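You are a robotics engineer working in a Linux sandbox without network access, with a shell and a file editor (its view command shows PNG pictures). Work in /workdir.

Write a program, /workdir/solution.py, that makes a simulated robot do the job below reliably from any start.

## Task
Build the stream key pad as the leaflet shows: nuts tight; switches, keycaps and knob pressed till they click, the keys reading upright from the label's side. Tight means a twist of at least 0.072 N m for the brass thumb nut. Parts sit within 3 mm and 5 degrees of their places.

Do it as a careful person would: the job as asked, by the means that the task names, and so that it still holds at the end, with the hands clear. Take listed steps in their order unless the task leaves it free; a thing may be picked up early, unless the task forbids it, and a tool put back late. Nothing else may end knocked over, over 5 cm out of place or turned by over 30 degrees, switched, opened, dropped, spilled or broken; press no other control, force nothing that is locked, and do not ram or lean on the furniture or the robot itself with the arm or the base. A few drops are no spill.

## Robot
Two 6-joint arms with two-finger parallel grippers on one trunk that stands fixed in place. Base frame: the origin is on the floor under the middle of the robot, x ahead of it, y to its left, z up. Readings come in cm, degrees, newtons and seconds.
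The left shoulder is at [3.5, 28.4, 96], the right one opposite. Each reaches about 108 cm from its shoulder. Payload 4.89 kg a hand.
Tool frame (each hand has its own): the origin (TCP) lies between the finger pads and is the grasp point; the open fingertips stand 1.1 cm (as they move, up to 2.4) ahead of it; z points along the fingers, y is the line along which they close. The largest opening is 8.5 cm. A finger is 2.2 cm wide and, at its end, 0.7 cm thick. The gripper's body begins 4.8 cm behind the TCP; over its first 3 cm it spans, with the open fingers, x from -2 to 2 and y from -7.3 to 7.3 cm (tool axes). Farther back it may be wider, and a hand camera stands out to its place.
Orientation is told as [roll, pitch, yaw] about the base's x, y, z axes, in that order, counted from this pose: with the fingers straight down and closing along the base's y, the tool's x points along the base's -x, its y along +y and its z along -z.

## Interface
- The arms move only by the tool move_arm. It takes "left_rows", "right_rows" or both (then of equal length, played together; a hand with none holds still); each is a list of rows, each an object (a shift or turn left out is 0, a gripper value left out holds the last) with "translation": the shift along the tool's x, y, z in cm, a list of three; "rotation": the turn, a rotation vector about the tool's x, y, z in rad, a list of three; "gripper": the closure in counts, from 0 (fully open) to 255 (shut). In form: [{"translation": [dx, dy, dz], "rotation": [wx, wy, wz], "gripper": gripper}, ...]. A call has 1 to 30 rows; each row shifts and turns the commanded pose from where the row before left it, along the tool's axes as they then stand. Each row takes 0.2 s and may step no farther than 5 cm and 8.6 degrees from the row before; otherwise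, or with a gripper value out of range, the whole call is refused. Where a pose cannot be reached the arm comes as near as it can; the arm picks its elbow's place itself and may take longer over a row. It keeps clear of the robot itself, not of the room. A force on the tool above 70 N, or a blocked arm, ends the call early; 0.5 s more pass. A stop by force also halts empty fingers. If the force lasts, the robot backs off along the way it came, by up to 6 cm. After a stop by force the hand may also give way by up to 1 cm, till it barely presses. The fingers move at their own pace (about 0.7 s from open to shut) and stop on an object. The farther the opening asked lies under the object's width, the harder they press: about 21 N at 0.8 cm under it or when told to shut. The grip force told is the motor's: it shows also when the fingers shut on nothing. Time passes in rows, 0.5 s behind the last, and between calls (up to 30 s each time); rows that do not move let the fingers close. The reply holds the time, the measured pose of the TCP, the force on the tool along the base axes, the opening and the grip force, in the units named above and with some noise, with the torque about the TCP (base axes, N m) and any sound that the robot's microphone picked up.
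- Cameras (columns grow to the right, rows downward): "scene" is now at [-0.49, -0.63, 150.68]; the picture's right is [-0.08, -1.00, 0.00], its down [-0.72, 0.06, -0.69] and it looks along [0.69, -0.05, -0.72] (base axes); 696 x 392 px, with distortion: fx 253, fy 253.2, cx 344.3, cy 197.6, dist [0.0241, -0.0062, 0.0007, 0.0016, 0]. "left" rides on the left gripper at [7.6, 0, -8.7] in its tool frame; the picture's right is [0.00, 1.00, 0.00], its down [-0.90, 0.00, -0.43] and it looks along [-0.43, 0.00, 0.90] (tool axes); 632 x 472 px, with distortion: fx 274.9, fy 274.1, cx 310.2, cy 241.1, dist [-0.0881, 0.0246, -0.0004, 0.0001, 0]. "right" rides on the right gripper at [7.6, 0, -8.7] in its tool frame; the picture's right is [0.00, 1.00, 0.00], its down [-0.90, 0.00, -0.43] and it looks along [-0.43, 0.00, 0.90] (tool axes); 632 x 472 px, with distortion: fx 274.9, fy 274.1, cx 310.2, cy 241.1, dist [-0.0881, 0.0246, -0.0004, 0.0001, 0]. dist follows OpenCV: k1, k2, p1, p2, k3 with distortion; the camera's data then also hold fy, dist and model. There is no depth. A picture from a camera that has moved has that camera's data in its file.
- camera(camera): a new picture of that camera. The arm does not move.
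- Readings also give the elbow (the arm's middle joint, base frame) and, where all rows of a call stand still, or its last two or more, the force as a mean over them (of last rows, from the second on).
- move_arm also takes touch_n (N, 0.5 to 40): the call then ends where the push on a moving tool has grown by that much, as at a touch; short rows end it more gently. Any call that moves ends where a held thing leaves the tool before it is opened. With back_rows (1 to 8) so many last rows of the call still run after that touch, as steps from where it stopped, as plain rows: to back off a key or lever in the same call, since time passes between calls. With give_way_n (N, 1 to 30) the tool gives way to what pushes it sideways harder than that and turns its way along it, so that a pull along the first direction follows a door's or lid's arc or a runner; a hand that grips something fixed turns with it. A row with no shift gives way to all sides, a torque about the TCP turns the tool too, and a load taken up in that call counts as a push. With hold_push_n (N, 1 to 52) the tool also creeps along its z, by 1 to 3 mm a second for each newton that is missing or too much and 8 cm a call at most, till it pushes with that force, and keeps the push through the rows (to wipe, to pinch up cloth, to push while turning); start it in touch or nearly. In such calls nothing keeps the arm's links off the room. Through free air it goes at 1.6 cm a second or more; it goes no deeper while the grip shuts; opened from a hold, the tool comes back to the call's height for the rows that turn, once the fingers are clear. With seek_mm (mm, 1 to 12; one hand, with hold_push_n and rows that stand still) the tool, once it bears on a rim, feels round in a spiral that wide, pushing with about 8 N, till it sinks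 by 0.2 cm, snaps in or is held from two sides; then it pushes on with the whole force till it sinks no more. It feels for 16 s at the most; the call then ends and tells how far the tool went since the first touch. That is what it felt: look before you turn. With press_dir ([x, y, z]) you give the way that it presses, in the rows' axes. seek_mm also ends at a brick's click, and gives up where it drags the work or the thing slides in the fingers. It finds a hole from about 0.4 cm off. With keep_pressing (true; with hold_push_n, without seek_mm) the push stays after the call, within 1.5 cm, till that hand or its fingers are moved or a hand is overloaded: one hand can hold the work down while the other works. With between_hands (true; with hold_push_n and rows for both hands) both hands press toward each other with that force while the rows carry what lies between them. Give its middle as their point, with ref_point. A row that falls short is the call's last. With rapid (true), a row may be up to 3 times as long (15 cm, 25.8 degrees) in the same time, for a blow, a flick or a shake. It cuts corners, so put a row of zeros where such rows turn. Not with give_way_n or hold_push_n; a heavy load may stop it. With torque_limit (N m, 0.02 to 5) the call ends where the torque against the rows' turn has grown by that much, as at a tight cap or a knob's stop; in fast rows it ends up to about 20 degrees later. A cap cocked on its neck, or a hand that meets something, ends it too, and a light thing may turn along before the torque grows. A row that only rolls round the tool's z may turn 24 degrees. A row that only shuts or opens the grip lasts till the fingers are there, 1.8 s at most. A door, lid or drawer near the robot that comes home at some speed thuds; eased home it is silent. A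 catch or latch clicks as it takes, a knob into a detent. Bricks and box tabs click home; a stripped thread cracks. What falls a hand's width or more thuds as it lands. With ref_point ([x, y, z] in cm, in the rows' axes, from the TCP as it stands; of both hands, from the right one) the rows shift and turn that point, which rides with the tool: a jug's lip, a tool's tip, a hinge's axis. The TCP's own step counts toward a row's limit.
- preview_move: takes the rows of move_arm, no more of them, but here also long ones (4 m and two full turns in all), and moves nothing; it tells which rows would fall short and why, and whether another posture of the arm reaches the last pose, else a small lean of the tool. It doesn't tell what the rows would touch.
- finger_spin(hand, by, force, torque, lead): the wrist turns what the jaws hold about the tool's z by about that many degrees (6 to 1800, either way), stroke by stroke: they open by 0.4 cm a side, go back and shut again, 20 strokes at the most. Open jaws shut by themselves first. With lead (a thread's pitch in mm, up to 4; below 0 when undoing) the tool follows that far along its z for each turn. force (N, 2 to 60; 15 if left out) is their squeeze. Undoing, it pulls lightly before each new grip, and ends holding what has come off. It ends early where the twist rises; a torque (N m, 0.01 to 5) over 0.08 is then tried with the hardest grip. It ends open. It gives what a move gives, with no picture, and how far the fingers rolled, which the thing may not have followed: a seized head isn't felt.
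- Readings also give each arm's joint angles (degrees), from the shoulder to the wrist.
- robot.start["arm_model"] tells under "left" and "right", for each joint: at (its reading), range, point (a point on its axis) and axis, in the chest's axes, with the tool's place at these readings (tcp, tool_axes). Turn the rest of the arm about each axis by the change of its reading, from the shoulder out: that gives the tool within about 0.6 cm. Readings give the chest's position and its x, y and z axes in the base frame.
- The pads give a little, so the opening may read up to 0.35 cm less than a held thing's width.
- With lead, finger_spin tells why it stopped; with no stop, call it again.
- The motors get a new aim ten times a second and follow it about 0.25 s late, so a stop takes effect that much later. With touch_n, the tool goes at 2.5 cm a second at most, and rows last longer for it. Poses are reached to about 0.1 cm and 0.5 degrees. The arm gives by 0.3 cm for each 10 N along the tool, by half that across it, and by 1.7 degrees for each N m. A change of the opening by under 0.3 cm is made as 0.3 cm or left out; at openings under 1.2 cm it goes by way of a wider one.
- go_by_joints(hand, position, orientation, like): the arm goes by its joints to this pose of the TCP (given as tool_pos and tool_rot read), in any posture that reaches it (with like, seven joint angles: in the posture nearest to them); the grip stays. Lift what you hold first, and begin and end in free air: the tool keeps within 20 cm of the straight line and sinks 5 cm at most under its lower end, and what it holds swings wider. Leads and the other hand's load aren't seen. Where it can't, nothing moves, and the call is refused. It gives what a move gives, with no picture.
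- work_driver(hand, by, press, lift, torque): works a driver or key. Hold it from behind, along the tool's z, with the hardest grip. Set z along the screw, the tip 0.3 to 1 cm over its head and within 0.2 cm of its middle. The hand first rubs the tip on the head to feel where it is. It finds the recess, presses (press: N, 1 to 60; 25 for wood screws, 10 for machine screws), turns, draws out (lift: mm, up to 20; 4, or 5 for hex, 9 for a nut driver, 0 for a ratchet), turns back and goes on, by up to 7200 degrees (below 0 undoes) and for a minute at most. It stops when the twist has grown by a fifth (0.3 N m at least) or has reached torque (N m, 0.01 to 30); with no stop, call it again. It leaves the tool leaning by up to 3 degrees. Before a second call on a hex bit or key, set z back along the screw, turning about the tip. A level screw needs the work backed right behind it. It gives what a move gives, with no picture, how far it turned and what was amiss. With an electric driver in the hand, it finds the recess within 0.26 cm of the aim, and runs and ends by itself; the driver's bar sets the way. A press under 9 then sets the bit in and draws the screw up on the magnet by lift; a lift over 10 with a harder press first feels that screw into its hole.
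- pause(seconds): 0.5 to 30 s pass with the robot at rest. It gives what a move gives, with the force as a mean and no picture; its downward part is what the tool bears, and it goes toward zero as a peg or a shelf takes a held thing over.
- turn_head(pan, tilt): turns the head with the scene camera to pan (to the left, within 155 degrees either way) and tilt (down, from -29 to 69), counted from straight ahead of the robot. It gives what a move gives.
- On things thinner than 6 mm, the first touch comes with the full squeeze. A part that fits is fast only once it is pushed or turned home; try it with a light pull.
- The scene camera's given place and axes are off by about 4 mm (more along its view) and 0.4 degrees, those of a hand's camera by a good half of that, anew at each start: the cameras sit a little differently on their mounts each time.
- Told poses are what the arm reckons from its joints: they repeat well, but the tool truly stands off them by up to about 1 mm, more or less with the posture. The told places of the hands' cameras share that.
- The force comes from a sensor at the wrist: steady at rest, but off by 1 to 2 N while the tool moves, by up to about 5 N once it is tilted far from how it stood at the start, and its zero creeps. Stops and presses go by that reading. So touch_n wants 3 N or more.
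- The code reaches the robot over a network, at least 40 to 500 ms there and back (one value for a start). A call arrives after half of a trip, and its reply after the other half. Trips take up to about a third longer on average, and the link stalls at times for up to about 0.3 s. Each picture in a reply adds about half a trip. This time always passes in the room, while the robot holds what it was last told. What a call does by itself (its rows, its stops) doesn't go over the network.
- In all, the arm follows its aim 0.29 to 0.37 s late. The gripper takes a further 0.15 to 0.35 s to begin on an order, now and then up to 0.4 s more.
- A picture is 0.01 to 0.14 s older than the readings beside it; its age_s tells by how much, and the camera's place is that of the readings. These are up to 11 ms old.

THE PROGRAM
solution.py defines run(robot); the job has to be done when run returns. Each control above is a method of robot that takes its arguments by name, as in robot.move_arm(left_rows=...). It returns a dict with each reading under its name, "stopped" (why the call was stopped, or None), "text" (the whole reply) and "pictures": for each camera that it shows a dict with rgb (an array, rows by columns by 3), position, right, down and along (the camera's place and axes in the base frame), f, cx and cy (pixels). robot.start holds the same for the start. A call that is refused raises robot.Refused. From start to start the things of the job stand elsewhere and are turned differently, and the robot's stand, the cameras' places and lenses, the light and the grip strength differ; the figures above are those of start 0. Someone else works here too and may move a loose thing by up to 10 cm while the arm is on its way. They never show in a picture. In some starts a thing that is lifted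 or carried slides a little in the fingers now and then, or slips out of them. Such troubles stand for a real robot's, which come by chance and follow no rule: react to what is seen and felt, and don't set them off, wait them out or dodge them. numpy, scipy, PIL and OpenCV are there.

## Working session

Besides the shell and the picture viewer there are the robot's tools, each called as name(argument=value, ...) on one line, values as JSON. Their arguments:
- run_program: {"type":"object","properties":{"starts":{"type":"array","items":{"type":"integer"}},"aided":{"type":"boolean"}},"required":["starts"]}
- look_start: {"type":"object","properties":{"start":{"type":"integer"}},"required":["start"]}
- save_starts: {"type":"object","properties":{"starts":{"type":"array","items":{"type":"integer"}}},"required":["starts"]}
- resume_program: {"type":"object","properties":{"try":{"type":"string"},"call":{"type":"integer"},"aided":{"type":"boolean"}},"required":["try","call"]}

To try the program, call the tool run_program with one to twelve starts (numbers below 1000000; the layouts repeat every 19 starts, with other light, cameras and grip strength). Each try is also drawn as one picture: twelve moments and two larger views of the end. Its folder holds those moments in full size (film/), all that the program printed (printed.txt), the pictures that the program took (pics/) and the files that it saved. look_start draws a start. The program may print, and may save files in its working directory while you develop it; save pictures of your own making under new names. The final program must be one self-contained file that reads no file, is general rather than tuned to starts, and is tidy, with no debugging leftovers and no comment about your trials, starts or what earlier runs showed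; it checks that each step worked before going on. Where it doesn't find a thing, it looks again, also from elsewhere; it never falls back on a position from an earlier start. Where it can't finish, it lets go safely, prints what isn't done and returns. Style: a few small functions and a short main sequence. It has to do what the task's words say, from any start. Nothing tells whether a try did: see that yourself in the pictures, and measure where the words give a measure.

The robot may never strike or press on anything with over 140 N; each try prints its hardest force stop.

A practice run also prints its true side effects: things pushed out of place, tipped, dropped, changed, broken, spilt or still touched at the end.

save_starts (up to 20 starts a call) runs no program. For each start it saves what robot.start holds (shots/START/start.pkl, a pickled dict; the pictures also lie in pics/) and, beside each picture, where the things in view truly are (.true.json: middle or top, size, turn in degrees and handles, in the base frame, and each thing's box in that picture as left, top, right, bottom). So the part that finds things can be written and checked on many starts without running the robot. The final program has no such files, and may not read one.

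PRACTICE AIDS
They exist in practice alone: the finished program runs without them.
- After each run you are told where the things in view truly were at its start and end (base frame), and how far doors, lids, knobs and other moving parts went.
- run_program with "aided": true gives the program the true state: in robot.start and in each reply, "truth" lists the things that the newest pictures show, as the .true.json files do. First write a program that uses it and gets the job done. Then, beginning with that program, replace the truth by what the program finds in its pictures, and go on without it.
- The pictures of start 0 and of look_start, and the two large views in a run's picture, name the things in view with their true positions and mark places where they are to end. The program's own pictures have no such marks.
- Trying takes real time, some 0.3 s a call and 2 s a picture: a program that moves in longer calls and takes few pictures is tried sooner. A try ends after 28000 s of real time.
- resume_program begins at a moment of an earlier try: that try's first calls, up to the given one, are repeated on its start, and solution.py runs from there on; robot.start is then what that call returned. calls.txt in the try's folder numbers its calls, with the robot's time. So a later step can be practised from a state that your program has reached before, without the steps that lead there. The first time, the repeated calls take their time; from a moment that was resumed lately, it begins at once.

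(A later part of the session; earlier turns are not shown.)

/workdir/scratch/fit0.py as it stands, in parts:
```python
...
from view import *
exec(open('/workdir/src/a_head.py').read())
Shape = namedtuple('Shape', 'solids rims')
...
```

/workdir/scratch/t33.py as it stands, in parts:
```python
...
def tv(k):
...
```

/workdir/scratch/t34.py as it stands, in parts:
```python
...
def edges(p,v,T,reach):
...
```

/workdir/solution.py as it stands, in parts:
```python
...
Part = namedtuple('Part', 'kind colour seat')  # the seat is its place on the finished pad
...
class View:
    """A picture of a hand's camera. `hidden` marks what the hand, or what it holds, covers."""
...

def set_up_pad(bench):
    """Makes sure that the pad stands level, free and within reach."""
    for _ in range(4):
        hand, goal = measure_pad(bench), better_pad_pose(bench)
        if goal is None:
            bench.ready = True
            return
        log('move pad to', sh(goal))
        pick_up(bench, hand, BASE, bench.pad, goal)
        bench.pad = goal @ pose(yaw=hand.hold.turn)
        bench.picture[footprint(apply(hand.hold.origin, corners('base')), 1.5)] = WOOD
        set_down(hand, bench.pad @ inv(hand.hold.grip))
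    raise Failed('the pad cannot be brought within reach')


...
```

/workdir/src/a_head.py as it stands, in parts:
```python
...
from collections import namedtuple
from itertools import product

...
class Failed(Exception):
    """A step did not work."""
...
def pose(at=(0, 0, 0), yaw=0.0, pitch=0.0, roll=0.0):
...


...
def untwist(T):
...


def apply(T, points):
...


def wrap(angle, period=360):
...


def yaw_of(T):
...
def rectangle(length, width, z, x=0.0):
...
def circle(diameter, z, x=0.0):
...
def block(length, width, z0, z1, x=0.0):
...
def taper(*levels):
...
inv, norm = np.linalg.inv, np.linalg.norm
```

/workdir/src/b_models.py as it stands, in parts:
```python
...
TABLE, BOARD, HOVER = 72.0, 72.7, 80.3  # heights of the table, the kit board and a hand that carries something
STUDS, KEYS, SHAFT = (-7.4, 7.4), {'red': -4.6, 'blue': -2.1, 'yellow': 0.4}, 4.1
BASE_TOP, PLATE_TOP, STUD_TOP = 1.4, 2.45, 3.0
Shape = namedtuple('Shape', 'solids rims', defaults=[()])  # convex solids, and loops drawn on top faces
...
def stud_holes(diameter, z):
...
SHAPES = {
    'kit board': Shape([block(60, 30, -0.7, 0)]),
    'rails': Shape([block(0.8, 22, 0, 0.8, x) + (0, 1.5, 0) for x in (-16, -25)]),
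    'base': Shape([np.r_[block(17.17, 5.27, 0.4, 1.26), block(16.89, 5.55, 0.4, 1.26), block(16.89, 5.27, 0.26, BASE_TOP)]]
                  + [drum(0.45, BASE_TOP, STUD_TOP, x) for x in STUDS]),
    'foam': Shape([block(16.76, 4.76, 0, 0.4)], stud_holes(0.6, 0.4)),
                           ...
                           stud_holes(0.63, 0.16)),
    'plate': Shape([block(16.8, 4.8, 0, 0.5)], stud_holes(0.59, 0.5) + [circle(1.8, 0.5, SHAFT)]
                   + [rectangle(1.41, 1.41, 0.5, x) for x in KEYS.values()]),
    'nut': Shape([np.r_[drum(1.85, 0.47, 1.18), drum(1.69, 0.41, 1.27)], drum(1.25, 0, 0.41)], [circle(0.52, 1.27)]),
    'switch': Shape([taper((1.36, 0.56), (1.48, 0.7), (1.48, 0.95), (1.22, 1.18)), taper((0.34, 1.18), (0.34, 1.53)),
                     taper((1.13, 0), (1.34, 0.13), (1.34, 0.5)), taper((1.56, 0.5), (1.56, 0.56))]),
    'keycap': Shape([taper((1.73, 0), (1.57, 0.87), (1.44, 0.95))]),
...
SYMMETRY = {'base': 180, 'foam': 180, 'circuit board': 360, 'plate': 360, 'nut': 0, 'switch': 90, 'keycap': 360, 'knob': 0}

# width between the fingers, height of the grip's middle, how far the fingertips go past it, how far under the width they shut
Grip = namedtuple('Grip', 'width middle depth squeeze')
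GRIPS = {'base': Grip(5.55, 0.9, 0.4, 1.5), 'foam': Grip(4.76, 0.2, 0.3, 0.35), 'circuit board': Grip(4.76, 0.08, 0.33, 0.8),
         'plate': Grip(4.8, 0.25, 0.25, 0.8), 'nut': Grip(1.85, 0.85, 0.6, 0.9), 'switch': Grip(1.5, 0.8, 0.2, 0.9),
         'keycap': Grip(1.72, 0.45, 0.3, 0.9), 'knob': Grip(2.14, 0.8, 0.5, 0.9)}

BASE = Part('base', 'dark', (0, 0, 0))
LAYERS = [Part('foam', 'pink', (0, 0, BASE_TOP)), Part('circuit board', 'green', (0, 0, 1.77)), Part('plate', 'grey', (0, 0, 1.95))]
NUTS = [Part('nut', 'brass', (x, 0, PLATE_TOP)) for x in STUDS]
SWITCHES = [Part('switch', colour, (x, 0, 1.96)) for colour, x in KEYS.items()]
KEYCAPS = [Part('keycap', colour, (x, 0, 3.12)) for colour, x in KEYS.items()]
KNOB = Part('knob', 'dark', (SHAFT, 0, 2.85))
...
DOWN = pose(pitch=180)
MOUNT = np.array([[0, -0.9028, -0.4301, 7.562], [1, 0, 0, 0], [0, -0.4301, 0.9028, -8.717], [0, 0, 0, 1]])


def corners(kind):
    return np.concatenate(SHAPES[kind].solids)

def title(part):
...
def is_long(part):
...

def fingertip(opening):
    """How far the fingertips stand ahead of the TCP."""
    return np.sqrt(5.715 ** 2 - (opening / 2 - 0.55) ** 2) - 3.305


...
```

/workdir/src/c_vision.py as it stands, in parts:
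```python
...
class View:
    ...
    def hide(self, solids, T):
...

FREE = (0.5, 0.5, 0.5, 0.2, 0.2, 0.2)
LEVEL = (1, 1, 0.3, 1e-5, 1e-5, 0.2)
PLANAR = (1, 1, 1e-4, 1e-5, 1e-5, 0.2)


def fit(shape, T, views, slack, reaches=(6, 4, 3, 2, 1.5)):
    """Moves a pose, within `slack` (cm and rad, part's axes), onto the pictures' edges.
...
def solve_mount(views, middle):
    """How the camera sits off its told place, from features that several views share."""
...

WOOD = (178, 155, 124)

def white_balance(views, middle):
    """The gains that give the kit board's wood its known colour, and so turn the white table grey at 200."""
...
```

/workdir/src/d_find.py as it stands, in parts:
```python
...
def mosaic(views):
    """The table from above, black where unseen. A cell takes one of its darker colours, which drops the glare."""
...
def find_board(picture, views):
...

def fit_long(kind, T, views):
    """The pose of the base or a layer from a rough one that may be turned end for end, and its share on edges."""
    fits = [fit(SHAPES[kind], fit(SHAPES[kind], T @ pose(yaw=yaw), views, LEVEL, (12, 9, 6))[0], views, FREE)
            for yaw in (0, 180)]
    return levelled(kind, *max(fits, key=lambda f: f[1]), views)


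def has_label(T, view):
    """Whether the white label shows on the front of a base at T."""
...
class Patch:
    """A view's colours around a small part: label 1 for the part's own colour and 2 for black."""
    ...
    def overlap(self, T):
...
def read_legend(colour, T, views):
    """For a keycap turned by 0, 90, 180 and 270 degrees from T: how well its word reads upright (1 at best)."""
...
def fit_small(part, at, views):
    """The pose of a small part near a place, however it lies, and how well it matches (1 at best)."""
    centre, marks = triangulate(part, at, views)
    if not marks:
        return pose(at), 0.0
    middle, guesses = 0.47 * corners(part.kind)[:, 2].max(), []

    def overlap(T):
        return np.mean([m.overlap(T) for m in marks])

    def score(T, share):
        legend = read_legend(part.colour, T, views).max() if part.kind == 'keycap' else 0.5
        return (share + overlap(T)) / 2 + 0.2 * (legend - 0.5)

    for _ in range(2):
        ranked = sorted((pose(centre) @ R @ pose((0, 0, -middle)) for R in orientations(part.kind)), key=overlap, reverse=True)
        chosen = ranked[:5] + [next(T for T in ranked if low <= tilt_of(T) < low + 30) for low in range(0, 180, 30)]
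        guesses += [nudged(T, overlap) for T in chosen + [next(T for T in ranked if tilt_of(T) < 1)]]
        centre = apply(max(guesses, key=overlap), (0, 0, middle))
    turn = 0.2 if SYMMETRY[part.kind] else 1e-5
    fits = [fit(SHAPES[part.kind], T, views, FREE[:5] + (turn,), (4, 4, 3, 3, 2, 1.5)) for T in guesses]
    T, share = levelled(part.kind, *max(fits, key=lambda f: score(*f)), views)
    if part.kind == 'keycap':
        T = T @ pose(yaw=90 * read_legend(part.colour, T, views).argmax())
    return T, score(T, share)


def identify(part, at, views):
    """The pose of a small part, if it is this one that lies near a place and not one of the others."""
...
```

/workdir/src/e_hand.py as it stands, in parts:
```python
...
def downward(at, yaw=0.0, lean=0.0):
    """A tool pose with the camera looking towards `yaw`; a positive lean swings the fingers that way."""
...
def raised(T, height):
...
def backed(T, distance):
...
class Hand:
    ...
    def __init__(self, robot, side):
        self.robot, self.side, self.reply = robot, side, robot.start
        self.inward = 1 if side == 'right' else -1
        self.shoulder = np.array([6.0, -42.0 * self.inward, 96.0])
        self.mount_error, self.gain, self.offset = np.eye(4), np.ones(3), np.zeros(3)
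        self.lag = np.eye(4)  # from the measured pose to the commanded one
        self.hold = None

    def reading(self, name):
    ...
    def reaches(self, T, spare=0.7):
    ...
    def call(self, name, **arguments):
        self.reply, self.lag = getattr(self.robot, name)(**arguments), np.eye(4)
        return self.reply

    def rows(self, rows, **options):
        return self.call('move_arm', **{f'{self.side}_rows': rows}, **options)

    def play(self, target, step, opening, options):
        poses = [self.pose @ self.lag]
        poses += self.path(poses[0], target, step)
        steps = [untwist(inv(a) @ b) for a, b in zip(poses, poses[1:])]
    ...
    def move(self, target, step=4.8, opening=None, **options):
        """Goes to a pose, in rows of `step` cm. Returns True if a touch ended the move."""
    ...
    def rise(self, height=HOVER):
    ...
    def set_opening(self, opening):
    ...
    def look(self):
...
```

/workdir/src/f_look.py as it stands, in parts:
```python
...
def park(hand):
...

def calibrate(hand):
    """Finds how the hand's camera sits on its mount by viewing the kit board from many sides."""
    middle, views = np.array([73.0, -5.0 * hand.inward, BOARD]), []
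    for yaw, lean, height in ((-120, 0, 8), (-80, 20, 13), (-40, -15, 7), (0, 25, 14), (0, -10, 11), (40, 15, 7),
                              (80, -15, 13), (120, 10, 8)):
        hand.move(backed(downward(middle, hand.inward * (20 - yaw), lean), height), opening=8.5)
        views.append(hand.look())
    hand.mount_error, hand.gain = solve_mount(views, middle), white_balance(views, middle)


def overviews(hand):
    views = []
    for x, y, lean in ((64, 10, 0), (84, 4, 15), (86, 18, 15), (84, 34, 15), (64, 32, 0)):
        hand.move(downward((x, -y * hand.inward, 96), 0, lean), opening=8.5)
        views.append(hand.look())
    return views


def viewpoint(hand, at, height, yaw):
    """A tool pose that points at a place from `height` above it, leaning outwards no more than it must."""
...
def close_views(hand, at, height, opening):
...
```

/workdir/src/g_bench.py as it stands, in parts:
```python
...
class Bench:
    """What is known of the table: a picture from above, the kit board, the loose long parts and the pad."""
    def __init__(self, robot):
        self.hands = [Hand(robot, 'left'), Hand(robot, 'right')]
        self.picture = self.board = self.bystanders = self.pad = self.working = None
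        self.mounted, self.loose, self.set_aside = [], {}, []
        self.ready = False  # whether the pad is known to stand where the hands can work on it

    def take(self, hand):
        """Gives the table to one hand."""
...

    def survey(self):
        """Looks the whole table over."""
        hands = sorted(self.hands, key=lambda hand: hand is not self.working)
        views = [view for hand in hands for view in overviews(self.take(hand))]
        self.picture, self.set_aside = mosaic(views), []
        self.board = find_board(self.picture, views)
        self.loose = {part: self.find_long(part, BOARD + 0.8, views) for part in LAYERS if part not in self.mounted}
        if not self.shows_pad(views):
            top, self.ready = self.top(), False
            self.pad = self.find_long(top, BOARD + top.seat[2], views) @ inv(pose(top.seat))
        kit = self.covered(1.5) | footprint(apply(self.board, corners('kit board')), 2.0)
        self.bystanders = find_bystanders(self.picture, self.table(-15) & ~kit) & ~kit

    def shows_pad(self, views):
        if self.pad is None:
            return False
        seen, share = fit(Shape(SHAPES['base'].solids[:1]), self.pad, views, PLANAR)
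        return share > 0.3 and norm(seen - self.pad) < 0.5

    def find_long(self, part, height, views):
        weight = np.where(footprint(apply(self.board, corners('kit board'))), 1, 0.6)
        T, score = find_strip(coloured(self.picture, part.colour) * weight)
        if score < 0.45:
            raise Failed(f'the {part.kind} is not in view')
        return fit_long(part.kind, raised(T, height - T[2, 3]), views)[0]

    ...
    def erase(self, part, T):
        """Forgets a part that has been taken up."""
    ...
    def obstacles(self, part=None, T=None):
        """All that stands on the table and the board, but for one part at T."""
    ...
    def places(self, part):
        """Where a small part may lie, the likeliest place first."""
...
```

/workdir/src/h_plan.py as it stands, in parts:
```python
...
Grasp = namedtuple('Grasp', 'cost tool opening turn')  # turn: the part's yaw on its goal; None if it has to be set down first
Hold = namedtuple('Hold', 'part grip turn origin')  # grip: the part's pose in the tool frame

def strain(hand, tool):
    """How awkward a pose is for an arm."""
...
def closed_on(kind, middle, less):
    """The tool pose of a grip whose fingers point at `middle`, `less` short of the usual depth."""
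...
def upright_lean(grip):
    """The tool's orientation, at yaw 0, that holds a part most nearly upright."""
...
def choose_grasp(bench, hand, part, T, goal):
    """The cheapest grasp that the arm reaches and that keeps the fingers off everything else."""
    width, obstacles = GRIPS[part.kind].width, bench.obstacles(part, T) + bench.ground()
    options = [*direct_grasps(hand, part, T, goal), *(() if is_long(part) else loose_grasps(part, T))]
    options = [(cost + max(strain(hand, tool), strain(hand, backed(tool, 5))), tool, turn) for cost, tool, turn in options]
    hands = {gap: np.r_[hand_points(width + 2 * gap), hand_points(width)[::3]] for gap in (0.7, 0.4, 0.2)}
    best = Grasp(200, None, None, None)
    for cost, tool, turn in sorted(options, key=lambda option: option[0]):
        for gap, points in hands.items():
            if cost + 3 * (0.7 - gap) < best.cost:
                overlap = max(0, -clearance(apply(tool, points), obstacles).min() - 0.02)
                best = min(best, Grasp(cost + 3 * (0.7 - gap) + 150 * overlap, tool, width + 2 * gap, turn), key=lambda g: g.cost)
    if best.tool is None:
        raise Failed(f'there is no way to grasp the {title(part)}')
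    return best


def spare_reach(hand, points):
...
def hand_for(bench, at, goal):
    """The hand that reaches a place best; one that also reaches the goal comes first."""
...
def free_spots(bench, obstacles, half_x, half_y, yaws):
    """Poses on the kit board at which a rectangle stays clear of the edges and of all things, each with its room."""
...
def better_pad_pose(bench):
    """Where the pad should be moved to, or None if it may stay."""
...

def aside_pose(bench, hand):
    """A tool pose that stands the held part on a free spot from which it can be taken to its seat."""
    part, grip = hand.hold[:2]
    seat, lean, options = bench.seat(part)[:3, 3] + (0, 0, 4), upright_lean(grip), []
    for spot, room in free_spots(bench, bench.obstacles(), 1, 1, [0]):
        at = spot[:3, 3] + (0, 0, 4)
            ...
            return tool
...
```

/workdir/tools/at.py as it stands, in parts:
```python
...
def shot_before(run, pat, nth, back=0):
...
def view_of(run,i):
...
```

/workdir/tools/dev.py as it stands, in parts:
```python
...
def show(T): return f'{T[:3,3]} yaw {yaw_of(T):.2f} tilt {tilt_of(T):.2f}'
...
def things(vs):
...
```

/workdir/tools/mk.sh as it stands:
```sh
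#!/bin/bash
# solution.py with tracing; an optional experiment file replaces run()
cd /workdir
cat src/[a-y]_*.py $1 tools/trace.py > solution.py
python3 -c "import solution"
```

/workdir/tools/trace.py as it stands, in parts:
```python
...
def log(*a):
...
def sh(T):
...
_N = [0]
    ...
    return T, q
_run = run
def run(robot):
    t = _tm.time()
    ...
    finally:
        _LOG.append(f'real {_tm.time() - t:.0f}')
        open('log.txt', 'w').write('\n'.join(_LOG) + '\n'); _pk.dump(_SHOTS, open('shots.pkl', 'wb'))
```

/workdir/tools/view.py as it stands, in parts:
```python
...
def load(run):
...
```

```bash
cd /workdir; cp -r src scratch/src_v1; python3 - <<'EOF'
import re
def sub(f,a,b):
    s=open(f).read(); assert s.count(a)==1,(f,a,s.count(a)); open(f,'w').write(s.replace(a,b))
B='src/b_models.py'
sub(B,"""Shape([block(16.8, 4.8, 0, 0.5)], stud_holes(0.59, 0.5) + [circle(1.8, 0.5, SHAFT)]
""","""Shape([block(16.8, 4.8, 0, 0.5)], stud_holes(0.59, 0.5) + [circle(1.8, 0.5, SHAFT), rectangle(16.8, 4.8, 0.5)]
""")
sub(B,"""taper((1.13, 0), (1.34, 0.13), (1.34, 0.5)), taper((1.56, 0.5), (1.56, 0.56))]),""","""taper((1.56, 0.5), (1.56, 0.56)), taper((1.13, 0), (1.34, 0.13), (1.34, 0.5))]),""")
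sub(B,"""# width between the fingers, height of the grip's middle, how far the fingertips go past it, how far under the width they shut
Grip = namedtuple('Grip', 'width middle depth squeeze')
GRIPS = {'base': Grip(5.55, 0.9, 0.4, 1.5), 'foam': Grip(4.76, 0.2, 0.3, 0.35), 'circuit board': Grip(4.76, 0.08, 0.33, 0.8),
         'plate': Grip(4.8, 0.25, 0.25, 0.8), 'nut': Grip(1.85, 0.85, 0.6, 0.9), 'switch': Grip(1.5, 0.8, 0.2, 0.9),
         'keycap': Grip(1.72, 0.45, 0.3, 0.9), 'knob': Grip(2.14, 0.8, 0.5, 0.9)}
""","""# width between the fingers, height of the grip's middle, how far the fingertips go past it, how far the part gives
Grip = namedtuple('Grip', 'width middle depth give', defaults=[0])
GRIPS = {'base': Grip(5.55, 0.9, 0.4), 'foam': Grip(4.76, 0.2, 0.2, 0.7), 'circuit board': Grip(4.76, 0.08, 0.33),
         'plate': Grip(4.8, 0.25, 0.25), 'nut': Grip(1.85, 0.85, 0.6), 'switch': Grip(1.5, 0.8, 0.2),
         'keycap': Grip(1.72, 0.45, 0.3), 'knob': Grip(2.14, 0.8, 0.5)}
""")
sub(B,"""[0, 0, 0, 1]])

""","""[0, 0, 0, 1]])
FINGER = np.array([(-1.07, 4.25, -2.43), (-1.07, 4.25, 1.07), (0.88, 4.25, 1.07), (0.88, 5.08, 1.07), (0.88, 5.08, -2.43),
                   (0.88, 4.55, -2.43), (0.88, 4.55, 1.07), (0.88, 4.55, -2.43)])  # an open finger's edges, in the tool frame

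""")
sub(B,"""def fingertip(opening):""","""def stack(top):
    \"\"\"The shape of the base with the layers up to `top`.\"\"\"
    if top == BASE:
        return SHAPES['base']
    solids, rims = ([piece + top.seat for piece in pieces] for pieces in SHAPES[top.kind])
    height = solids[0][:, 2].max()
    return Shape([SHAPES['base'].solids[0], block(16.78, 4.78, BASE_TOP, height), *solids[1:]], rims + [rectangle(16.78, 4.78, height)])


def fingertip(opening):""")
C='src/c_vision.py'
sub(C,"""WOOD = (178""","""def align_fingers(views, mount_error):
    \"\"\"Shifts a camera's mount error so that the open fingers appear where they are.\"\"\"
    view = copy(views[0])
    view.rgb, view.hidden, view.pose = np.median([v.rgb for v in views], 0), 0 * view.hidden, view.told @ mount_error
    T, share = fit(Shape([], [FINGER, FINGER * (1, -1, 1)]), view.tool, [view], (0.5, 0.5, 0.5, FIXED, FIXED, FIXED))
    if share < 0.6:
        raise Failed('the fingers do not show clearly')
    return inv(T @ MOUNT) @ view.pose


WOOD = (178""")
sub(C,"""FREE = (0.5, 0.5, 0.5, 0.2, 0.2, 0.2)
LEVEL = (1, 1, 0.3, 1e-5, 1e-5, 0.2)
PLANAR = (1, 1, 1e-4, 1e-5, 1e-5, 0.2)
""","""FIXED = 1e-5
FREE = (0.5, 0.5, 0.5, 0.2, 0.2, 0.2)
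LEVEL = (1, 1, 0.3, FIXED, FIXED, 0.2)
PLANAR = (1, 1, FIXED, FIXED, FIXED, 0.2)
""")
sub('src/a_head.py',"from itertools","from copy import copy\nfrom itertools")
D='src/d_find.py'
sub(D,"turn = 0.2 if SYMMETRY[part.kind] else 1e-5","turn = 0.2 if SYMMETRY[part.kind] else FIXED")
sub(D,"""def fit_long(kind, T, views):
    \"\"\"The pose of the base or a layer from a rough one that may be turned end for end, and its share on edges.\"\"\"
    fits = [fit(SHAPES[kind], fit(SHAPES[kind], T @ pose(yaw=yaw), views, LEVEL, (12, 9, 6))[0], views, FREE)
            for yaw in (0, 180)]
""","""def fit_long(kind, guesses, views):
    \"\"\"The pose of the base or a layer from rough ones that may be turned end for end, and its share on edges.\"\"\"
    fits = [fit(SHAPES[kind], fit(SHAPES[kind], T @ pose(yaw=yaw), views, LEVEL, (12, 9, 6))[0], views, FREE)
            for T, yaw in product(guesses, (0, 180))]
""")
E='src/e_hand.py'
sub(E,"self.mount_error, self.gain, self.offset = np.eye(4), np.ones(3), np.zeros(3)\n","self.mount_error, self.gain, self.offset = np.eye(4), np.ones(3), np.zeros(3)\n        self.calibrated = False\n")
sub(E,"""        self.reply, self.lag = getattr(self.robot, name)(**arguments), np.eye(4)
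        return self.reply
""","""        try:
            self.reply, self.lag = getattr(self.robot, name)(**arguments), np.eye(4)
        except self.robot.Refused as refusal:
            raise Failed(f'the robot refused {name}: {refusal}') from refusal
        if self.hold and self.reading('finger_force') < 1:
            part, self.hold = self.hold.part, None
            raise Failed(f'the {title(part)} has slipped out of the fingers')
        return self.reply
""")
F='src/f_look.py'
sub(F,'''def calibrate(hand):
    """Finds how the hand's camera sits on its mount by viewing the kit board from many sides."""
    middle, views = np.array([73.0, -5.0 * hand.inward, BOARD]), []
''','''def calibrate(hand, shift):
    """Finds how the hand's camera sits on its mount by viewing the kit board from many sides."""
    middle, views = shift + (73, -5 * hand.inward, BOARD), []
''')
sub(F,"""    hand.mount_error, hand.gain = solve_mount(views, middle), white_balance(views, middle)


def overviews(hand):
    views = []
""","""    hand.mount_error = align_fingers(views, solve_mount(views, middle))
    hand.gain, hand.calibrated = white_balance(views, middle), True


def overviews(hand, shift):
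    if not hand.calibrated:
        calibrate(hand, shift)
    views = []
""")
sub(F,"hand.move(downward((x, -y * hand.inward, 96), 0, lean), opening=8.5)","hand.move(downward(shift + (x, -y * hand.inward, 96), 0, lean), opening=8.5)")
G='src/g_bench.py'
sub(G,"""        self.mounted, self.loose, self.set_aside = [], {}, []
        self.ready = False  # whether the pad is known to stand where the hands can work on it
""","""        self.mounted, self.loose, self.homes, self.set_aside = [], {}, {}, []
        self.grasps = []  # the tool poses at which the part now in work was taken
        self.ready = False  # whether the pad is known to stand where the hands can work on it
""")
sub(G,'''    def survey(self):
        """Looks the whole table over."""
        hands = sorted(self.hands, key=lambda hand: hand is not self.working)
        views = [view for hand in hands for view in overviews(self.take(hand))]
        self.picture, self.set_aside = mosaic(views), []
        self.board = find_board(self.picture, views)
        self.loose = {part: self.find_long(part, BOARD + 0.8, views) for part in LAYERS if part not in self.mounted}
        if not self.shows_pad(views):
            top, self.ready = self.top(), False
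            self.pad = self.find_long(top, BOARD + top.seat[2], views) @ inv(pose(top.seat))
''','''    def survey(self, attempt):
        """Looks the whole table over, each attempt from other places."""
        shift = pose(yaw=100 * attempt)[:3, 1] * min(attempt, 3)
        hands = sorted(self.hands[::-1], key=lambda hand: hand is not self.working)
        views = [view for hand in hands for view in overviews(self.take(hand), shift)]
        self.picture, self.set_aside = mosaic(views), []
        self.board = find_board(self.picture, views)
        self.loose = {part: self.find_long(part, (0.5, 1.5, 2.8), views) for part in LAYERS if part not in self.mounted}
        if not self.shows_pad(views):
            top, self.ready = self.top(), False
            self.pad = self.find_long(top, [top.seat[2]], views) @ inv(pose(top.seat))
''')
sub(G,"""        if self.pad is None:
            return False
        seen,""","""        if self.pad is None:
            return False
        if any(norm(T[:2, 3] - self.pad[:2, 3]) < 5 for T in self.loose.values()):
            return True
        seen,""")
sub(G,"def find_long(self, part, height, views):","def find_long(self, part, heights, views):")
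sub(G,"return fit_long(part.kind, raised(T, height - T[2, 3]), views)[0]","return fit_long(part.kind, [raised(T, BOARD + height - T[2, 3]) for height in heights], views)[0]")
H='src/h_plan.py'
sub(H,"""    options = [(cost + max(strain(hand, tool), strain(hand, backed(tool, 5))), tool, turn) for cost, tool, turn in options]
""","""    options = [(cost + max(strain(hand, tool), strain(hand, backed(tool, 5))) + 3 * sum(norm(tool - other) < 0.6 for other in bench.grasps),
                tool, turn) for cost, tool, turn in options]
""")
s=open(H).read(); s=s[:s.index('def aside_pose(')]
s+='''def aside_poses(bench, hand):
    """Tool poses that put the held part out of the way, best first: a long one back home, a small one upright on a free spot."""
    part, grip, _ = hand.hold
    if is_long(part):
        spots = sorted(free_spots(bench, bench.obstacles(part), 9, 3.5, range(0, 360, 30)), key=lambda spot: -spot[1])
        return [T @ inv(grip) for T in [bench.homes[part], bench.homes[part] @ pose(yaw=180)] + [T for T, _ in spots]]
    seat, lean, options = bench.seat(part)[:3, 3] + (0, 0, 4), upright_lean(grip), []
    turns = [pose(yaw=yaw) @ lean for yaw in range(0, 360, 15)]
    turns = [pose(-np.r_[(R @ grip)[:2, 3], apply(R @ grip, corners(part.kind))[:, 2].min()]) @ R for R in turns]
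    for spot, room in free_spots(bench, bench.obstacles(), 1, 1, [0]):
        at = spot[:3, 3] + (0, 0, 4)
        onward = max(spare_reach(other, [at, seat]) for other in bench.hands)
        options.append((3 * max(0, 4 - room) + 10 * max(0, 4 - onward) + max(0, 4 - spare_reach(hand, at)) + 0.05 * norm(at - seat), spot))
    return (min((spot @ R for R in turns), key=lambda tool: strain(hand, tool) + strain(hand, raised(tool, 5)))
            for _, spot in sorted(options, key=lambda option: option[0]))


def tool_over(bench, hand, part, height):
    """The handiest tool pose that points down at a part's seat from a height above it."""
    turns = range(0, 360, 20 if part.kind == 'nut' else 180)
    return min((bench.seat(part) @ downward((0, 0, height), turn) for turn in turns), key=lambda tool: strain(hand, raised(tool, 2)))
'''
s=s.replace("Hold = namedtuple('Hold', 'part grip turn origin')","Hold = namedtuple('Hold', 'part grip turn')")
open(H,'w').write(s)
EOF
cat > src/i_job.py <<'EOF'


# ---------------------------------------------------------------- finding, taking and setting down

def locate(bench, part):
    """Finds a loose part from close by. Returns the hand that saw it and its pose."""
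    for at in [bench.loose[part][:3, 3]] if is_long(part) else bench.places(part):
        hand = hand_for(bench, at, bench.seat(part))
        if is_long(part):
            T, share = fit_long(part.kind, [bench.loose[part]], close_views(hand, at, 9, 6.5))
            log('  long', title(part), sh(T), share)
            if share > 0.45:
                return hand, T
        else:
            T = identify(part, at, close_views(hand, at, 7.3, 3.6))
            fixed = [bench.seat(other)[:3, 3] for other in bench.mounted if other.kind == part.kind]
            if T is not None and all(norm(T[:3, 3] - seat) > 1 for seat in fixed):
                return hand, T
    raise Failed(f'the {title(part)} is not where it was seen')


def pick_up(bench, hand, part, T, goal):
    grasp, grip = choose_grasp(bench, hand, part, T, goal), GRIPS[part.kind]
    log('grasp', title(part), hand.side, sh(T), 'cost', grasp.cost, 'open', grasp.opening, 'turn', grasp.turn, untwist(inv(T) @ grasp.tool @ DOWN) * K)
    bench.grasps.append(grasp.tool)
    hand.move(backed(grasp.tool, np.clip((HOVER - grasp.tool[2, 3]) / -grasp.tool[2, 2], 4, 8)), opening=grasp.opening)
    hand.move(backed(grasp.tool, 2), step=2)
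    if hand.move(grasp.tool, step=0.4, touch_n=4) and norm(hand.pose[:3, 3] - grasp.tool[:3, 3]) > 0.3:
        raise Failed(f'something is in the way of the {title(part)}')
    hand.set_opening(grip.width - grip.give - 0.9)
    hand.rows([{}])
    if hand.reading('finger_force') < 3 or not -0.45 < grip.width - hand.opening < 0.45 + 1.5 * grip.give:
        raise Failed(f'the fingers missed the {title(part)}')
    held = inv(hand.pose) @ T
    held[1, 3] -= apply(held, (0, 0, grip.middle))[1]
    hand.hold = Hold(part, held, grasp.turn)
    if part == BASE or part not in bench.homes:
        bench.homes[part] = T
    bench.erase(part, T)
    hand.rise()


def let_go(hand):
    """Opens the fingers a little and draws them back."""
    give, hand.hold = GRIPS[hand.hold.part.kind].give if hand.hold else 0, None
    hand.set_opening(min(8.5, hand.opening + 1.3 + 1.5 * give))
    hand.move(backed(hand.pose, 2.5), step=1.5)
    hand.rise()


def set_down(hand, tool):
    hand.move(raised(tool, HOVER - tool[2, 3]))
    hand.move(raised(tool, 2), step=2)
    hand.move(raised(tool, -0.4), step=0.35, touch_n=3)
    let_go(hand)


def set_aside(bench, hand):
    """Puts what a hand holds on a free spot."""
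    part, grip, _ = hand.hold
    hand.rise()
    for tool in aside_poses(bench, hand):
        if hand.reaches(tool) and hand.reaches(raised(tool, 5)):
            bench.set_aside = [apply(tool @ grip, (0, 0, 0.5))]
            return set_down(hand, tool)
    raise Failed(f'there is no room to set the {title(part)} down')


def fetch(bench, part):
    """Returns a hand that holds a part so that it can go to its seat, after as many regrips as that takes."""
    for _ in range(6):
        hand, T = locate(bench, part)
        bench.set_aside = []
        pick_up(bench, hand, part, T, bench.seat(part))
        if hand.hold.turn is not None:
            return hand
        set_aside(bench, hand)
    raise Failed(f'the {title(part)} will not stand upright')


# ---------------------------------------------------------------- measuring the pad and the parts

def covering(views, bench, parts):
    """Marks in the views what some small parts on the pad cover."""
    for view, part in product(views, parts):
        if not is_long(part):
            view.hide(SHAPES[part.kind].solids, bench.seat(part))
    return views


def measure_pad(bench):
    """Finds the pad from close by, and its front by the label."""
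    top = bench.top()
    T = bench.seat(top)
    hand = hand_for(bench, T[:3, 3], T)
    T, share = fit_long(top.kind, [T], covering(close_views(hand, T[:3, 3], 9, 6.5), bench, bench.mounted))
    if share < 0.4:
        raise Failed('the pad is not where it was seen')
    T = max((T @ inv(pose(top.seat)) @ pose(yaw=yaw) for yaw in (0, 180)), key=lambda T: T[:3, 1] @ (T[:3, 3] - hand.shoulder))
    hand.move(viewpoint(hand, apply(T, (0, -7, 0)), 9, yaw_of(T) + 90), opening=8.5)
    bench.pad = T if has_label(T, hand.look()) else T @ pose(yaw=180)
    log('pad', sh(bench.pad), share)
    return hand


def set_up_pad(bench):
    """Makes sure that the pad stands level, free and within reach."""
    for _ in range(4):
        hand, goal = measure_pad(bench), better_pad_pose(bench)
        if goal is None:
            bench.ready = True
            return
        log('move pad to', sh(goal))
        pick_up(bench, hand, BASE, bench.pad, goal)
        bench.pad = goal @ pose(yaw=hand.hold.turn)
        set_down(hand, bench.pad @ inv(hand.hold.grip))
    raise Failed('the pad cannot be brought within reach')


def side_views(hand, tool, pad):
    """Views from either side of a tool pose above the pad."""
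    views = []
    for side in (5, -5):
        beside = raised(pose(side * pad[:3, 1]) @ tool, HOVER - tool[2, 3])
        hand.move(beside if hand.reaches(beside) else raised(tool, HOVER - tool[2, 3]), opening=3.0)
        views.append(hand.look())
        if hand.hold:
            views[-1].hide(SHAPES[hand.hold.part.kind].solids, views[-1].tool @ hand.hold.grip)
    return views


def track_pad(bench, views, parts):
    """Measures the pad, with some parts on it, anew in the frame of the hand that took the views."""
    top = [part for part in [BASE] + parts if is_long(part)][-1]
    T, share = fit(stack(top), bench.pad, covering(views, bench, parts), LEVEL)
    log('track', untwist(inv(bench.pad) @ T) * K, share, 'z', T[2, 3])
    if share < 0.35:
        bench.ready = False
        raise Failed('the pad has moved')
    bench.pad = T


def check_grip(hand):
    """Measures how the part sits in the fingers. They centre and square it, but it may have slid between them."""
    part, grip, _ = hand.hold
    view, shape = hand.look(), SHAPES[part.kind]
    if part.kind == 'foam':
        shape = Shape(*([piece * (1, (hand.opening - 0.1) / GRIPS['foam'].width, 1) for piece in pieces] for pieces in shape))
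    if is_long(part):
        T, share = fit(shape, view.tool @ grip, [view], FREE, (9, 6, 4, 3, 2, 1.5))
        log('held', untwist(inv(view.tool @ grip) @ T) * K, share, hand.opening)
        hand.hold, steady = hand.hold._replace(grip=inv(view.tool) @ T), share > 0.4
    else:
        square = pose(grip[:3, 3]) @ DOWN
        T, share = fit(shape, view.tool @ square, [view], (0.3, FIXED, FIXED, FIXED, 0.03, FIXED))
        slide = untwist(inv(view.tool @ square) @ T)
        log('held', slide * K, share, hand.opening)
        turn = wrap(yaw_of(inv(square) @ grip))
        turn = 90 * round(turn / 90) if SYMMETRY[part.kind] else turn
        hand.hold = hand.hold._replace(grip=square @ pose((slide[0], 0, 0), turn))
        steady = share > (0.25 if part.kind == 'switch' else 0.45) and abs(slide[0]) < 0.3 and abs(slide[4]) < 0.12
        if part.kind == 'keycap':
            log('legend', read_legend(part.colour, T @ pose(yaw=turn), [view]))
            steady &= read_legend(part.colour, T @ pose(yaw=turn), [view]).argmax() == 0
    if not steady:
        hand.hold = hand.hold._replace(grip=grip)
        raise Failed(f'the {title(part)} has shifted in the fingers')


def sits(bench, hand, part, turn=0):
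    """Whether a part is seen on its seat. A small one may still stand proud of it."""
    others = [other for other in bench.mounted if other != part]
    views = side_views(hand, tool_over(bench, hand, part, 3), bench.pad)
    seat, shape = bench.seat(part, turn), Shape(SHAPES[part.kind].solids[:3], SHAPES[part.kind].rims)
    slack = FREE if is_long(part) else LEVEL[:5] + (0.2 if SYMMETRY[part.kind] else FIXED,)
    T, share = max((fit(shape, raised(seat, height), covering(views, bench, others), slack)
                    for height in ((0, 0.5, 1, 1.5) if is_long(part) else (0, 0.4))), key=lambda f: f[1])
    match = share if is_long(part) else np.mean([Patch(part, view, apply(T, (0, 0, 0.7))).overlap(T) for view in views])
    if not is_long(part):
        track_pad(bench, views, others + [part])
    miss = untwist(inv(bench.seat(part, turn)) @ T)
    log('sits', title(part), miss * K, share, match)
    return (share > 0.4 and match > 0.4 and norm(miss[:2]) < 0.3 and norm(miss[3:]) < 0.08
            and -0.3 < miss[2] < (0.3 if is_long(part) else 0.7))


# ---------------------------------------------------------------- putting parts on and making them fast

def height_over(hand, tool):
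    return hand.pose[2, 3] - tool[2, 3]


def push(hand, force, **options):
    """Presses along the fingers. Returns True if something clicked."""
    text = hand.rows([{}] * 5, hold_push_n=force, **options)['text']
    return 'snap' in text or 'click' in text


def lower_onto_seat(bench, hand):
    """Brings the held part over its seat and down till it touches. Returns the tool pose that would seat it."""
    def goal():
        return bench.seat(hand.hold.part, hand.hold.turn) @ inv(hand.hold.grip)

    track_pad(bench, side_views(hand, goal(), bench.pad), bench.mounted)
    hand.move(raised(goal(), HOVER - goal()[2, 3]))
    check_grip(hand)
    hand.move(raised(goal(), 2.1), step=1)
    hand.move(raised(goal(), -0.25), step=0.25, touch_n=3)
    log('down', untwist(inv(goal()) @ hand.pose) * K)
    return goal()


def slip_on(hand, goal):
    """Lets the held layer down over the studs, feeling for them if it has come to stand on their tips."""
    if height_over(hand, goal) > 0.55:
        push(hand, 6, seek_mm=3)
        log('sought', untwist(inv(goal) @ hand.pose) * K)
    if height_over(hand, goal) > 0.55:
        raise Failed(f'the {title(hand.hold.part)} does not go over the studs')
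    let_go(hand)
    return True


def press_in(hand, goal):
    """Presses the held part onto its seat and lets go. Returns True if it clicked."""
    clicked = push(hand, 6)
    log('pushed', height_over(hand, goal))
    if not clicked and height_over(hand, goal) > 0.27:
        clicked = push(hand, 10, seek_mm=3)
        log('sought', untwist(inv(goal) @ hand.pose) * K)
        if not clicked and height_over(hand, goal) > 0.27 and 'it sank' not in hand.reply['text']:
            raise Failed(f'the {title(hand.hold.part)} does not go in')
    clicked = clicked or any(push(hand, force) for force in (15, 24))
    log('clicked', clicked, height_over(hand, goal))
    hand.rows([{}])
    let_go(hand)
    return clicked


def spin(hand, angle, torque):
    """Screws a nut on by some angle. Returns True once it resists with the torque."""
    reply = hand.call('finger_spin', hand=hand.side, by=angle, lead=0.7, torque=torque)
    if 'nothing' in reply['text']:
        raise Failed('the nut is not between the fingers')
    return 'rose to the torque' in reply['text']


def screw_tight(hand):
    hand.hold = None
    if not any(spin(hand, 1800, 0.085) for _ in range(4)) or not spin(hand, 90, 0.11):
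        raise Failed('the nut does not get tight')
    hand.rise()
    return True


def place(bench, part):
    """Puts a part on its seat. Returns True if it is fast there."""
    hand = fetch(bench, part)
    turn, goal = hand.hold.turn, lower_onto_seat(bench, hand)
    fast = slip_on(hand, goal) if is_long(part) else screw_tight(hand) if part.kind == 'nut' else press_in(hand, goal)
    if not sits(bench, hand, part, turn):
        raise Failed(f'the {title(part)} does not sit right')
    return fast


def secure(bench, hand, part):
    """Makes fast a part that rests on its seat: a nut by turning it, the others by pressing with the shut fingertips."""
    if part.kind == 'nut':
        tool = closed_on('nut', tool_over(bench, hand, part, GRIPS['nut'].middle), 0.1)
        hand.move(raised(tool, 2.5), opening=3.0)
        if hand.move(tool, step=0.4, touch_n=4) and height_over(hand, tool) > 0.3:
            raise Failed('something is in the way of the nut')
        screw_tight(hand)
    else:
        tool = tool_over(bench, hand, part, corners(part.kind)[:, 2].max() + fingertip(0))
        hand.move(raised(tool, 1.5), opening=0)
        hand.move(raised(tool, -0.4), step=0.25, touch_n=3)
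        log('top', height_over(hand, tool))
        push(hand, 32)
        proud = height_over(hand, tool)
        log('pressed', proud)
        hand.rise()
        if abs(proud) > 0.27:
            raise Failed(f'the {title(part)} does not go home')


def seen_on_seat(bench, part):
    return sits(bench, hand_for(bench, bench.seat(part)[:3, 3], bench.seat(part)), part)


def mount(bench, part):
    """Puts a part on, unless a mishap has left it on its seat already, and makes it fast."""
    if bench.grasps and not is_long(part) and seen_on_seat(bench, part) or not place(bench, part) or DEV_SECURE(part):
        secure(bench, bench.working, part)
    bench.mounted.append(part)


def retighten(bench, part):
    """Tries a nut again, as the other one's pull on the foam may have eased it."""
    if not seen_on_seat(bench, part):
        raise Failed('the nut is not on its stud')
    secure(bench, bench.working, part)


# ---------------------------------------------------------------- the job

def free_hands(bench):
    for hand in bench.hands:
        if hand.hold:
            set_aside(bench, hand)
        elif hand.pose[2, 3] < HOVER - 1:
            let_go(hand)


def persist(bench, step, part):
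    """Does a step. After a mishap the hands are freed and the table is looked over before it is tried again."""
    for attempt in range(ATTEMPTS):
        try:
            if attempt or bench.picture is None:
                free_hands(bench)
                bench.survey(attempt)
            if not bench.ready:
                set_up_pad(bench)
                bench.grasps = []
            step(bench, part)
            bench.grasps = []
            return
        except Failed as trouble:
            print(trouble); log('TROUBLE', trouble)
    raise Failed(f'giving up on the {title(part)}')


ATTEMPTS = 4
STEPS = [(mount, part) for part in LAYERS + NUTS] + [(retighten, NUTS[0])] + [(mount, part) for part in SWITCHES + KEYCAPS + [KNOB]]


def run(robot):
    bench = Bench(robot)
    try:
        for hand in bench.hands:
            park(hand)
        for step, part in STEPS:
            persist(bench, step, part)
        print('done')
    except Failed as trouble:
        print('not done', trouble)
    park(bench.working)
EOF
python3 - <<'EOF'
f='/workdir/src/i_job.py'; s=open(f).read()
s=s.replace("""                set_up_pad(bench)
                bench.grasps = []
""","""                set_up_pad(bench)
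""").replace("""    bench.grasps.append(grasp.tool)
""","""    bench.grasps.setdefault(part, []).append(grasp.tool)
""").replace("""            step(bench, part)
            bench.grasps = []
            return
""","""            return step(bench, part)
""").replace("if bench.grasps and not is_long","if part in bench.grasps and not is_long")
open(f,'w').write(s)
f='/workdir/src/g_bench.py'; s=open(f).read()
s=s.replace("self.grasps = []  # the tool poses at which the part now in work was taken","self.grasps = {}  # for each part, the tool poses at which it has been taken"); open(f,'w').write(s)
f='/workdir/src/h_plan.py'; s=open(f).read()
s=s.replace("""    options = [(cost + max(strain(hand, tool), strain(hand, backed(tool, 5))) + 3 * sum(norm(tool - other) < 0.6 for other in bench.grasps),
                tool, turn) for cost, tool, turn in options]
""","""    options = [(cost + max(strain(hand, tool), strain(hand, backed(tool, 5)))
                + 3 * sum(norm(tool - tried) < 0.6 for tried in bench.grasps.get(part, [])), tool, turn) for cost, tool, turn in options]
"""); open(f,'w').write(s)
EOF
```

```text
(no output)
```

```bash
cd /workdir; python3 - <<'EOF'
def sub(f,a,b):
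    s=open(f).read(); assert s.count(a)==1,(f,a,s.count(a)); open(f,'w').write(s.replace(a,b))
H='src/h_plan.py'
s=open(H).read(); a=s.index('def aside_poses('); b=s.index('def tool_over(')
s=s[:a]+'''def resting_poses(bench, hand):
    """Tool poses that lay the held long part down, best first: back where it was, else on a free spot."""
    part, grip, _ = hand.hold
    yield from (bench.homes[part] @ pose(yaw=yaw) @ inv(grip) for yaw in (0, 180))
    spots = free_spots(bench, bench.obstacles(part), 9, 3.5, range(0, 360, 30))
    yield from (T @ inv(grip) for T, room in sorted(spots, key=lambda spot: -spot[1]))


def standing_poses(bench, hand):
    """Tool poses that stand the held small part on a free spot from which it can be taken to its seat, best first."""
    part, grip, _ = hand.hold
    seat, lean, options = bench.seat(part)[:3, 3] + (0, 0, 4), upright_lean(grip), []
    turns = [pose(yaw=yaw) @ lean for yaw in range(0, 360, 15)]
    turns = [pose(-np.r_[(R @ grip)[:2, 3], apply(R @ grip, corners(part.kind))[:, 2].min()]) @ R for R in turns]
    for spot, room in free_spots(bench, bench.obstacles(), 1, 1, [0]):
        at = spot[:3, 3] + (0, 0, 4)
        onward = max(spare_reach(other, [at, seat]) for other in bench.hands)
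        options.append((3 * max(0, 4 - room) + 10 * max(0, 4 - onward) + max(0, 4 - spare_reach(hand, at)) + 0.05 * norm(at - seat), spot))
    for _, spot in sorted(options, key=lambda option: option[0]):
        yield min((spot @ R for R in turns), key=lambda tool: strain(hand, tool) + strain(hand, raised(tool, 5)))


'''+s[b:]
open(H,'w').write(s)
I='src/i_job.py'
sub(I,"for tool in aside_poses(bench, hand):","for tool in (resting_poses if is_long(part) else standing_poses)(bench, hand):")
sub(I,"""    log('sits', title(part), miss * K, share, match)
""","""    log('sits', title(part), miss * K, share, match, read_legend(part.colour, T, views) if part.kind == 'keycap' else '')
""")
sub(I,"ATTEMPTS = 4","ATTEMPTS = 5")
sub('tools/trace.py',"_run = run\n","""DEV_SECURE = lambda part: part.kind in ('switch', 'keycap', 'knob')
_STATES = []
_persist = persist
def persist(bench, step, part):
    if bench.picture is not None:
        st = {k: v for k, v in bench.__dict__.items() if k not in ('hands', 'working')}
        st['picture'] = bench.picture.clip(0, 255).round().astype(np.uint8)
        for k in ('loose', 'homes', 'grasps'): st[k] = {tuple(p): v for p, v in st[k].items()}
        st['mounted'] = [tuple(p) for p in st['mounted']]
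        hs = [{k: h.__dict__[k] for k in ('mount_error', 'gain', 'offset', 'calibrated')} for h in bench.hands]
        _STATES.append(dict(call=_N[0], step=STEPS.index((step, part)), state=_pk.dumps((st, hs, bench.hands.index(bench.working)))))
    log('STEP', STEPS.index((step, part)), title(part), 'call', _N[0], 'clock', bench.working.reply['clock'] if bench.working else 0)
    return _persist(bench, step, part)
_run = run
""")
sub('tools/trace.py',"_pk.dump(_SHOTS, open('shots.pkl', 'wb'))","_pk.dump(_SHOTS, open('shots.pkl', 'wb')); _pk.dump(_STATES, open('states.pkl', 'wb'))")
EOF
cat > tools/resume.py <<'EOF'
# resume.py run step [last] [extra.py]: builds a solution.py that goes on from the start of a step of an earlier try
import sys,pickle,zlib,base64,subprocess
run,step=sys.argv[1],int(sys.argv[2]); last=int(sys.argv[3]) if len(sys.argv)>3 else 99
s=[s for s in pickle.load(open(f'/workdir/runs/{run}/states.pkl','rb')) if s['step']==step][0]
extra=open(sys.argv[4]).read() if len(sys.argv)>4 else ''
open('/workdir/scratch/exp.py','w').write(f'''

import zlib, base64, pickle
def run(robot):
    bench = Bench(robot)
    st, hs, w = pickle.loads(zlib.decompress(base64.b64decode({base64.b64encode(zlib.compress(s['state']))!r})))
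    for k in ('loose', 'homes', 'grasps'): st[k] = {{Part(*p): v for p, v in st[k].items()}}
    st['mounted'] = [Part(*p) for p in st['mounted']]; st['picture'] = st['picture'].astype(np.float32)
    bench.__dict__.update(st); bench.working = bench.hands[w]
    for h, d in zip(bench.hands, hs): h.__dict__.update(d)
    try:
        for step, part in STEPS[{step}:{last}+1]:
            persist(bench, step, part)
        print('done')
    except Failed as trouble:
        print('not done', trouble)
    park(bench.working)
'''+extra)
subprocess.run(['/workdir/tools/mk.sh','scratch/exp.py']); print('resume',run,'at call',s['call'])
EOF
tools/mk.sh; cat > scratch/t36.py <<'EOF'
exec(open('/workdir/scratch/t33.py').read().split("if __name__=='__main__':\n    S=")[0])
for k in list(D)[::3]:
    ps,E=D[k]; vs=[View(p,8.5,np.eye(4),1) for p in ps]; E2=align_fingers(vs,E)
    print(k,untwist(MOUNT@E2@inv(MOUNT@E))[:3])
# survey with the foam lying on the studs
exec(open('/workdir/tools/at.py').read().split("if sys.argv[0]")[0])
class FR: start={}
def fake(run,i0,b=None,attempt=1):
    vs=[view_of(run,i) for i in range(i0,i0+10)]; b=b or Bench(FR)
    g=globals(); g['overviews']=lambda h,s:[v for v in vs if v.info['side']==h.side]; g['park']=lambda h:None
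    b.survey(attempt); return b,vs
i=shot_before('011_start49','TROUBLE',0)+1
t=time.time(); b=Bench(FR); pad=view_of('011_start49',i-1).fits[-1][1]; b.pad=pad; b,vs=fake('011_start49',i,b)
print(time.time()-t,[(p.kind,show(T)) for p,T in b.loose.items()],show(b.pad))
print([t for t in things(vs) if 'foam' in t['name'] or 'base' in t['name']])
EOF
python3 scratch/t36.py
```

```text
21l [-0.074 -0.017  0.107]
23r [ 0.004 -0.02  -0.075]
29l [-0.011 -0.001  0.011]
30r [-0.141 -0.011  0.216]
32l [0.013 0.012 0.031]
34r [ 0.041 -0.01  -0.081]
36l [ 0.06   0.017 -0.081]
38l [-0.001  0.012 -0.135]
40r [ 0.015 -0.031 -0.086]
42l [0.015 0.003 0.025]
53r [ 0.021  0.    -0.011]
7.008407115936279 [('foam', '[77.699 -9.174 75.767] yaw -119.55 tilt 0.00'), ('circuit board', '[86.956  9.802 73.514] yaw 96.85 tilt 0.00'), ('plate', '[77.297 11.201 73.493] yaw -91.05 tilt 0.00')] [77.432 -9.642 72.642] yaw -119.84 tilt 0.00
[{'name': 'stream pad base', 'centre': [77.6, -9.4, 74.2], 'size': [17.2, 5.6, 3.0], 'yaw': -120.0, 'tilt': 0, 'foot_top_z': [72.7, 75.7]}, {'name': 'pink foam sheet', 'centre': [77.8, -9.2, 75.9], 'size': [16.8, 4.8, 0.4], 'yaw': -120.0, 'tilt': 0, 'foot_top_z': [75.7, 76.1]}]
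```

```bash
cd /workdir; cat > scratch/t37.py <<'EOF'
exec(open('/workdir/scratch/t33.py').read().split("if __name__=='__main__':\n    S=")[0])
S=Shape([], [FINGER, FINGER * (1, -1, 1)]); R=[]
for k in D:
    v=tv(k); o=[]
    for d in ((0,0,0),(0.1,0,0.1),(-0.1,0.05,-0.15),(0,0,0.2)):
        T,q=fit(S,v.tool@pose(d),[v],(0.5,0.5,0.5,FIXED,FIXED,FIXED)); o.append(np.r_[untwist(inv(v.tool)@T)[:3],q])
    o=np.array(o); R.append(o[0]); print(k,o[0].round(2),np.ptp(o,axis=0).round(2),end=' | ' if k[2]=='l' else '\n')
print(np.mean(R,0),np.std(R,0))
EOF
python3 scratch/t37.py
```

```text
21l [ 0.07  0.02 -0.11  0.9 ] [0. 0. 0. 0.] | 21r [-0.07  0.04  0.16  0.83] [0.   0.   0.03 0.04]
23l [-0.02 -0.01 -0.04  0.9 ] [0.   0.   0.   0.01] | 23r [-0.    0.02  0.07  0.83] [0.   0.   0.01 0.02]
27l [ 0.04 -0.04 -0.02  0.9 ] [0. 0. 0. 0.] | 27r [ 0.03  0.01 -0.09  0.89] [0. 0. 0. 0.]
29l [ 0.01  0.   -0.01  0.91] [0. 0. 0. 0.] | 29r [-0.09 -0.01  0.11  0.9 ] [0.   0.   0.   0.01]
30l [-0.03 -0.03 -0.1   0.91] [0. 0. 0. 0.] | 30r [ 0.14  0.01 -0.22  0.85] [0. 0. 0. 0.]
31l [ 0.03  0.01 -0.06  0.91] [0. 0. 0. 0.] | 31r [ 0.02 -0.02 -0.09  0.82] [0.   0.   0.01 0.01]
32l [-0.01 -0.01 -0.03  0.9 ] [0. 0. 0. 0.] | 32r [ 0.04 -0.02 -0.05  0.91] [0. 0. 0. 0.]
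34l [-0.03 -0.03 -0.01  0.84] [0.   0.   0.   0.01] | 34r [-0.04  0.01  0.08  0.9 ] [0. 0. 0. 0.]
35l [ 0.02 -0.04 -0.02  0.89] [0. 0. 0. 0.] | 35r [ 0.05 -0.03 -0.18  0.78] [0.   0.   0.02 0.03]
36l [-0.06 -0.02  0.08  0.9 ] [0.   0.   0.   0.01] | 36r [0.01 0.01 0.   0.84] [0.   0.   0.01 0.01]
38r [-0.04  0.    0.03  0.91] [0.   0.   0.   0.01]
38l [ 0.   -0.01  0.14  0.87] [0.   0.   0.   0.01] | 39r [ 0.03  0.02 -0.05  0.91] [0. 0. 0. 0.]
39l [ 0.02 -0.   -0.09  0.91] [0. 0. 0. 0.] | 40r [-0.02  0.03  0.09  0.91] [0. 0. 0. 0.]
40l [-0.02  0.02  0.01  0.87] [0.   0.   0.01 0.01] | 42r [ 0.05  0.   -0.1   0.9 ] [0.   0.   0.   0.01]
42l [-0.02 -0.   -0.03  0.91] [0. 0. 0. 0.] | 49r [-0.02  0.01  0.08  0.9 ] [0. 0. 0. 0.]
49l [ 0.05  0.   -0.1   0.91] [0. 0. 0. 0.] | 53r [-0.02 -0.    0.01  0.92] [0. 0. 0. 0.]
53l [-0.01 -0.02 -0.02  0.91] [0. 0. 0. 0.] | [ 0.004 -0.002 -0.017  0.886] [0.045 0.02  0.086 0.034]
```

```bash
cd /workdir; tools/mk.sh
```

```text
(no output)
```

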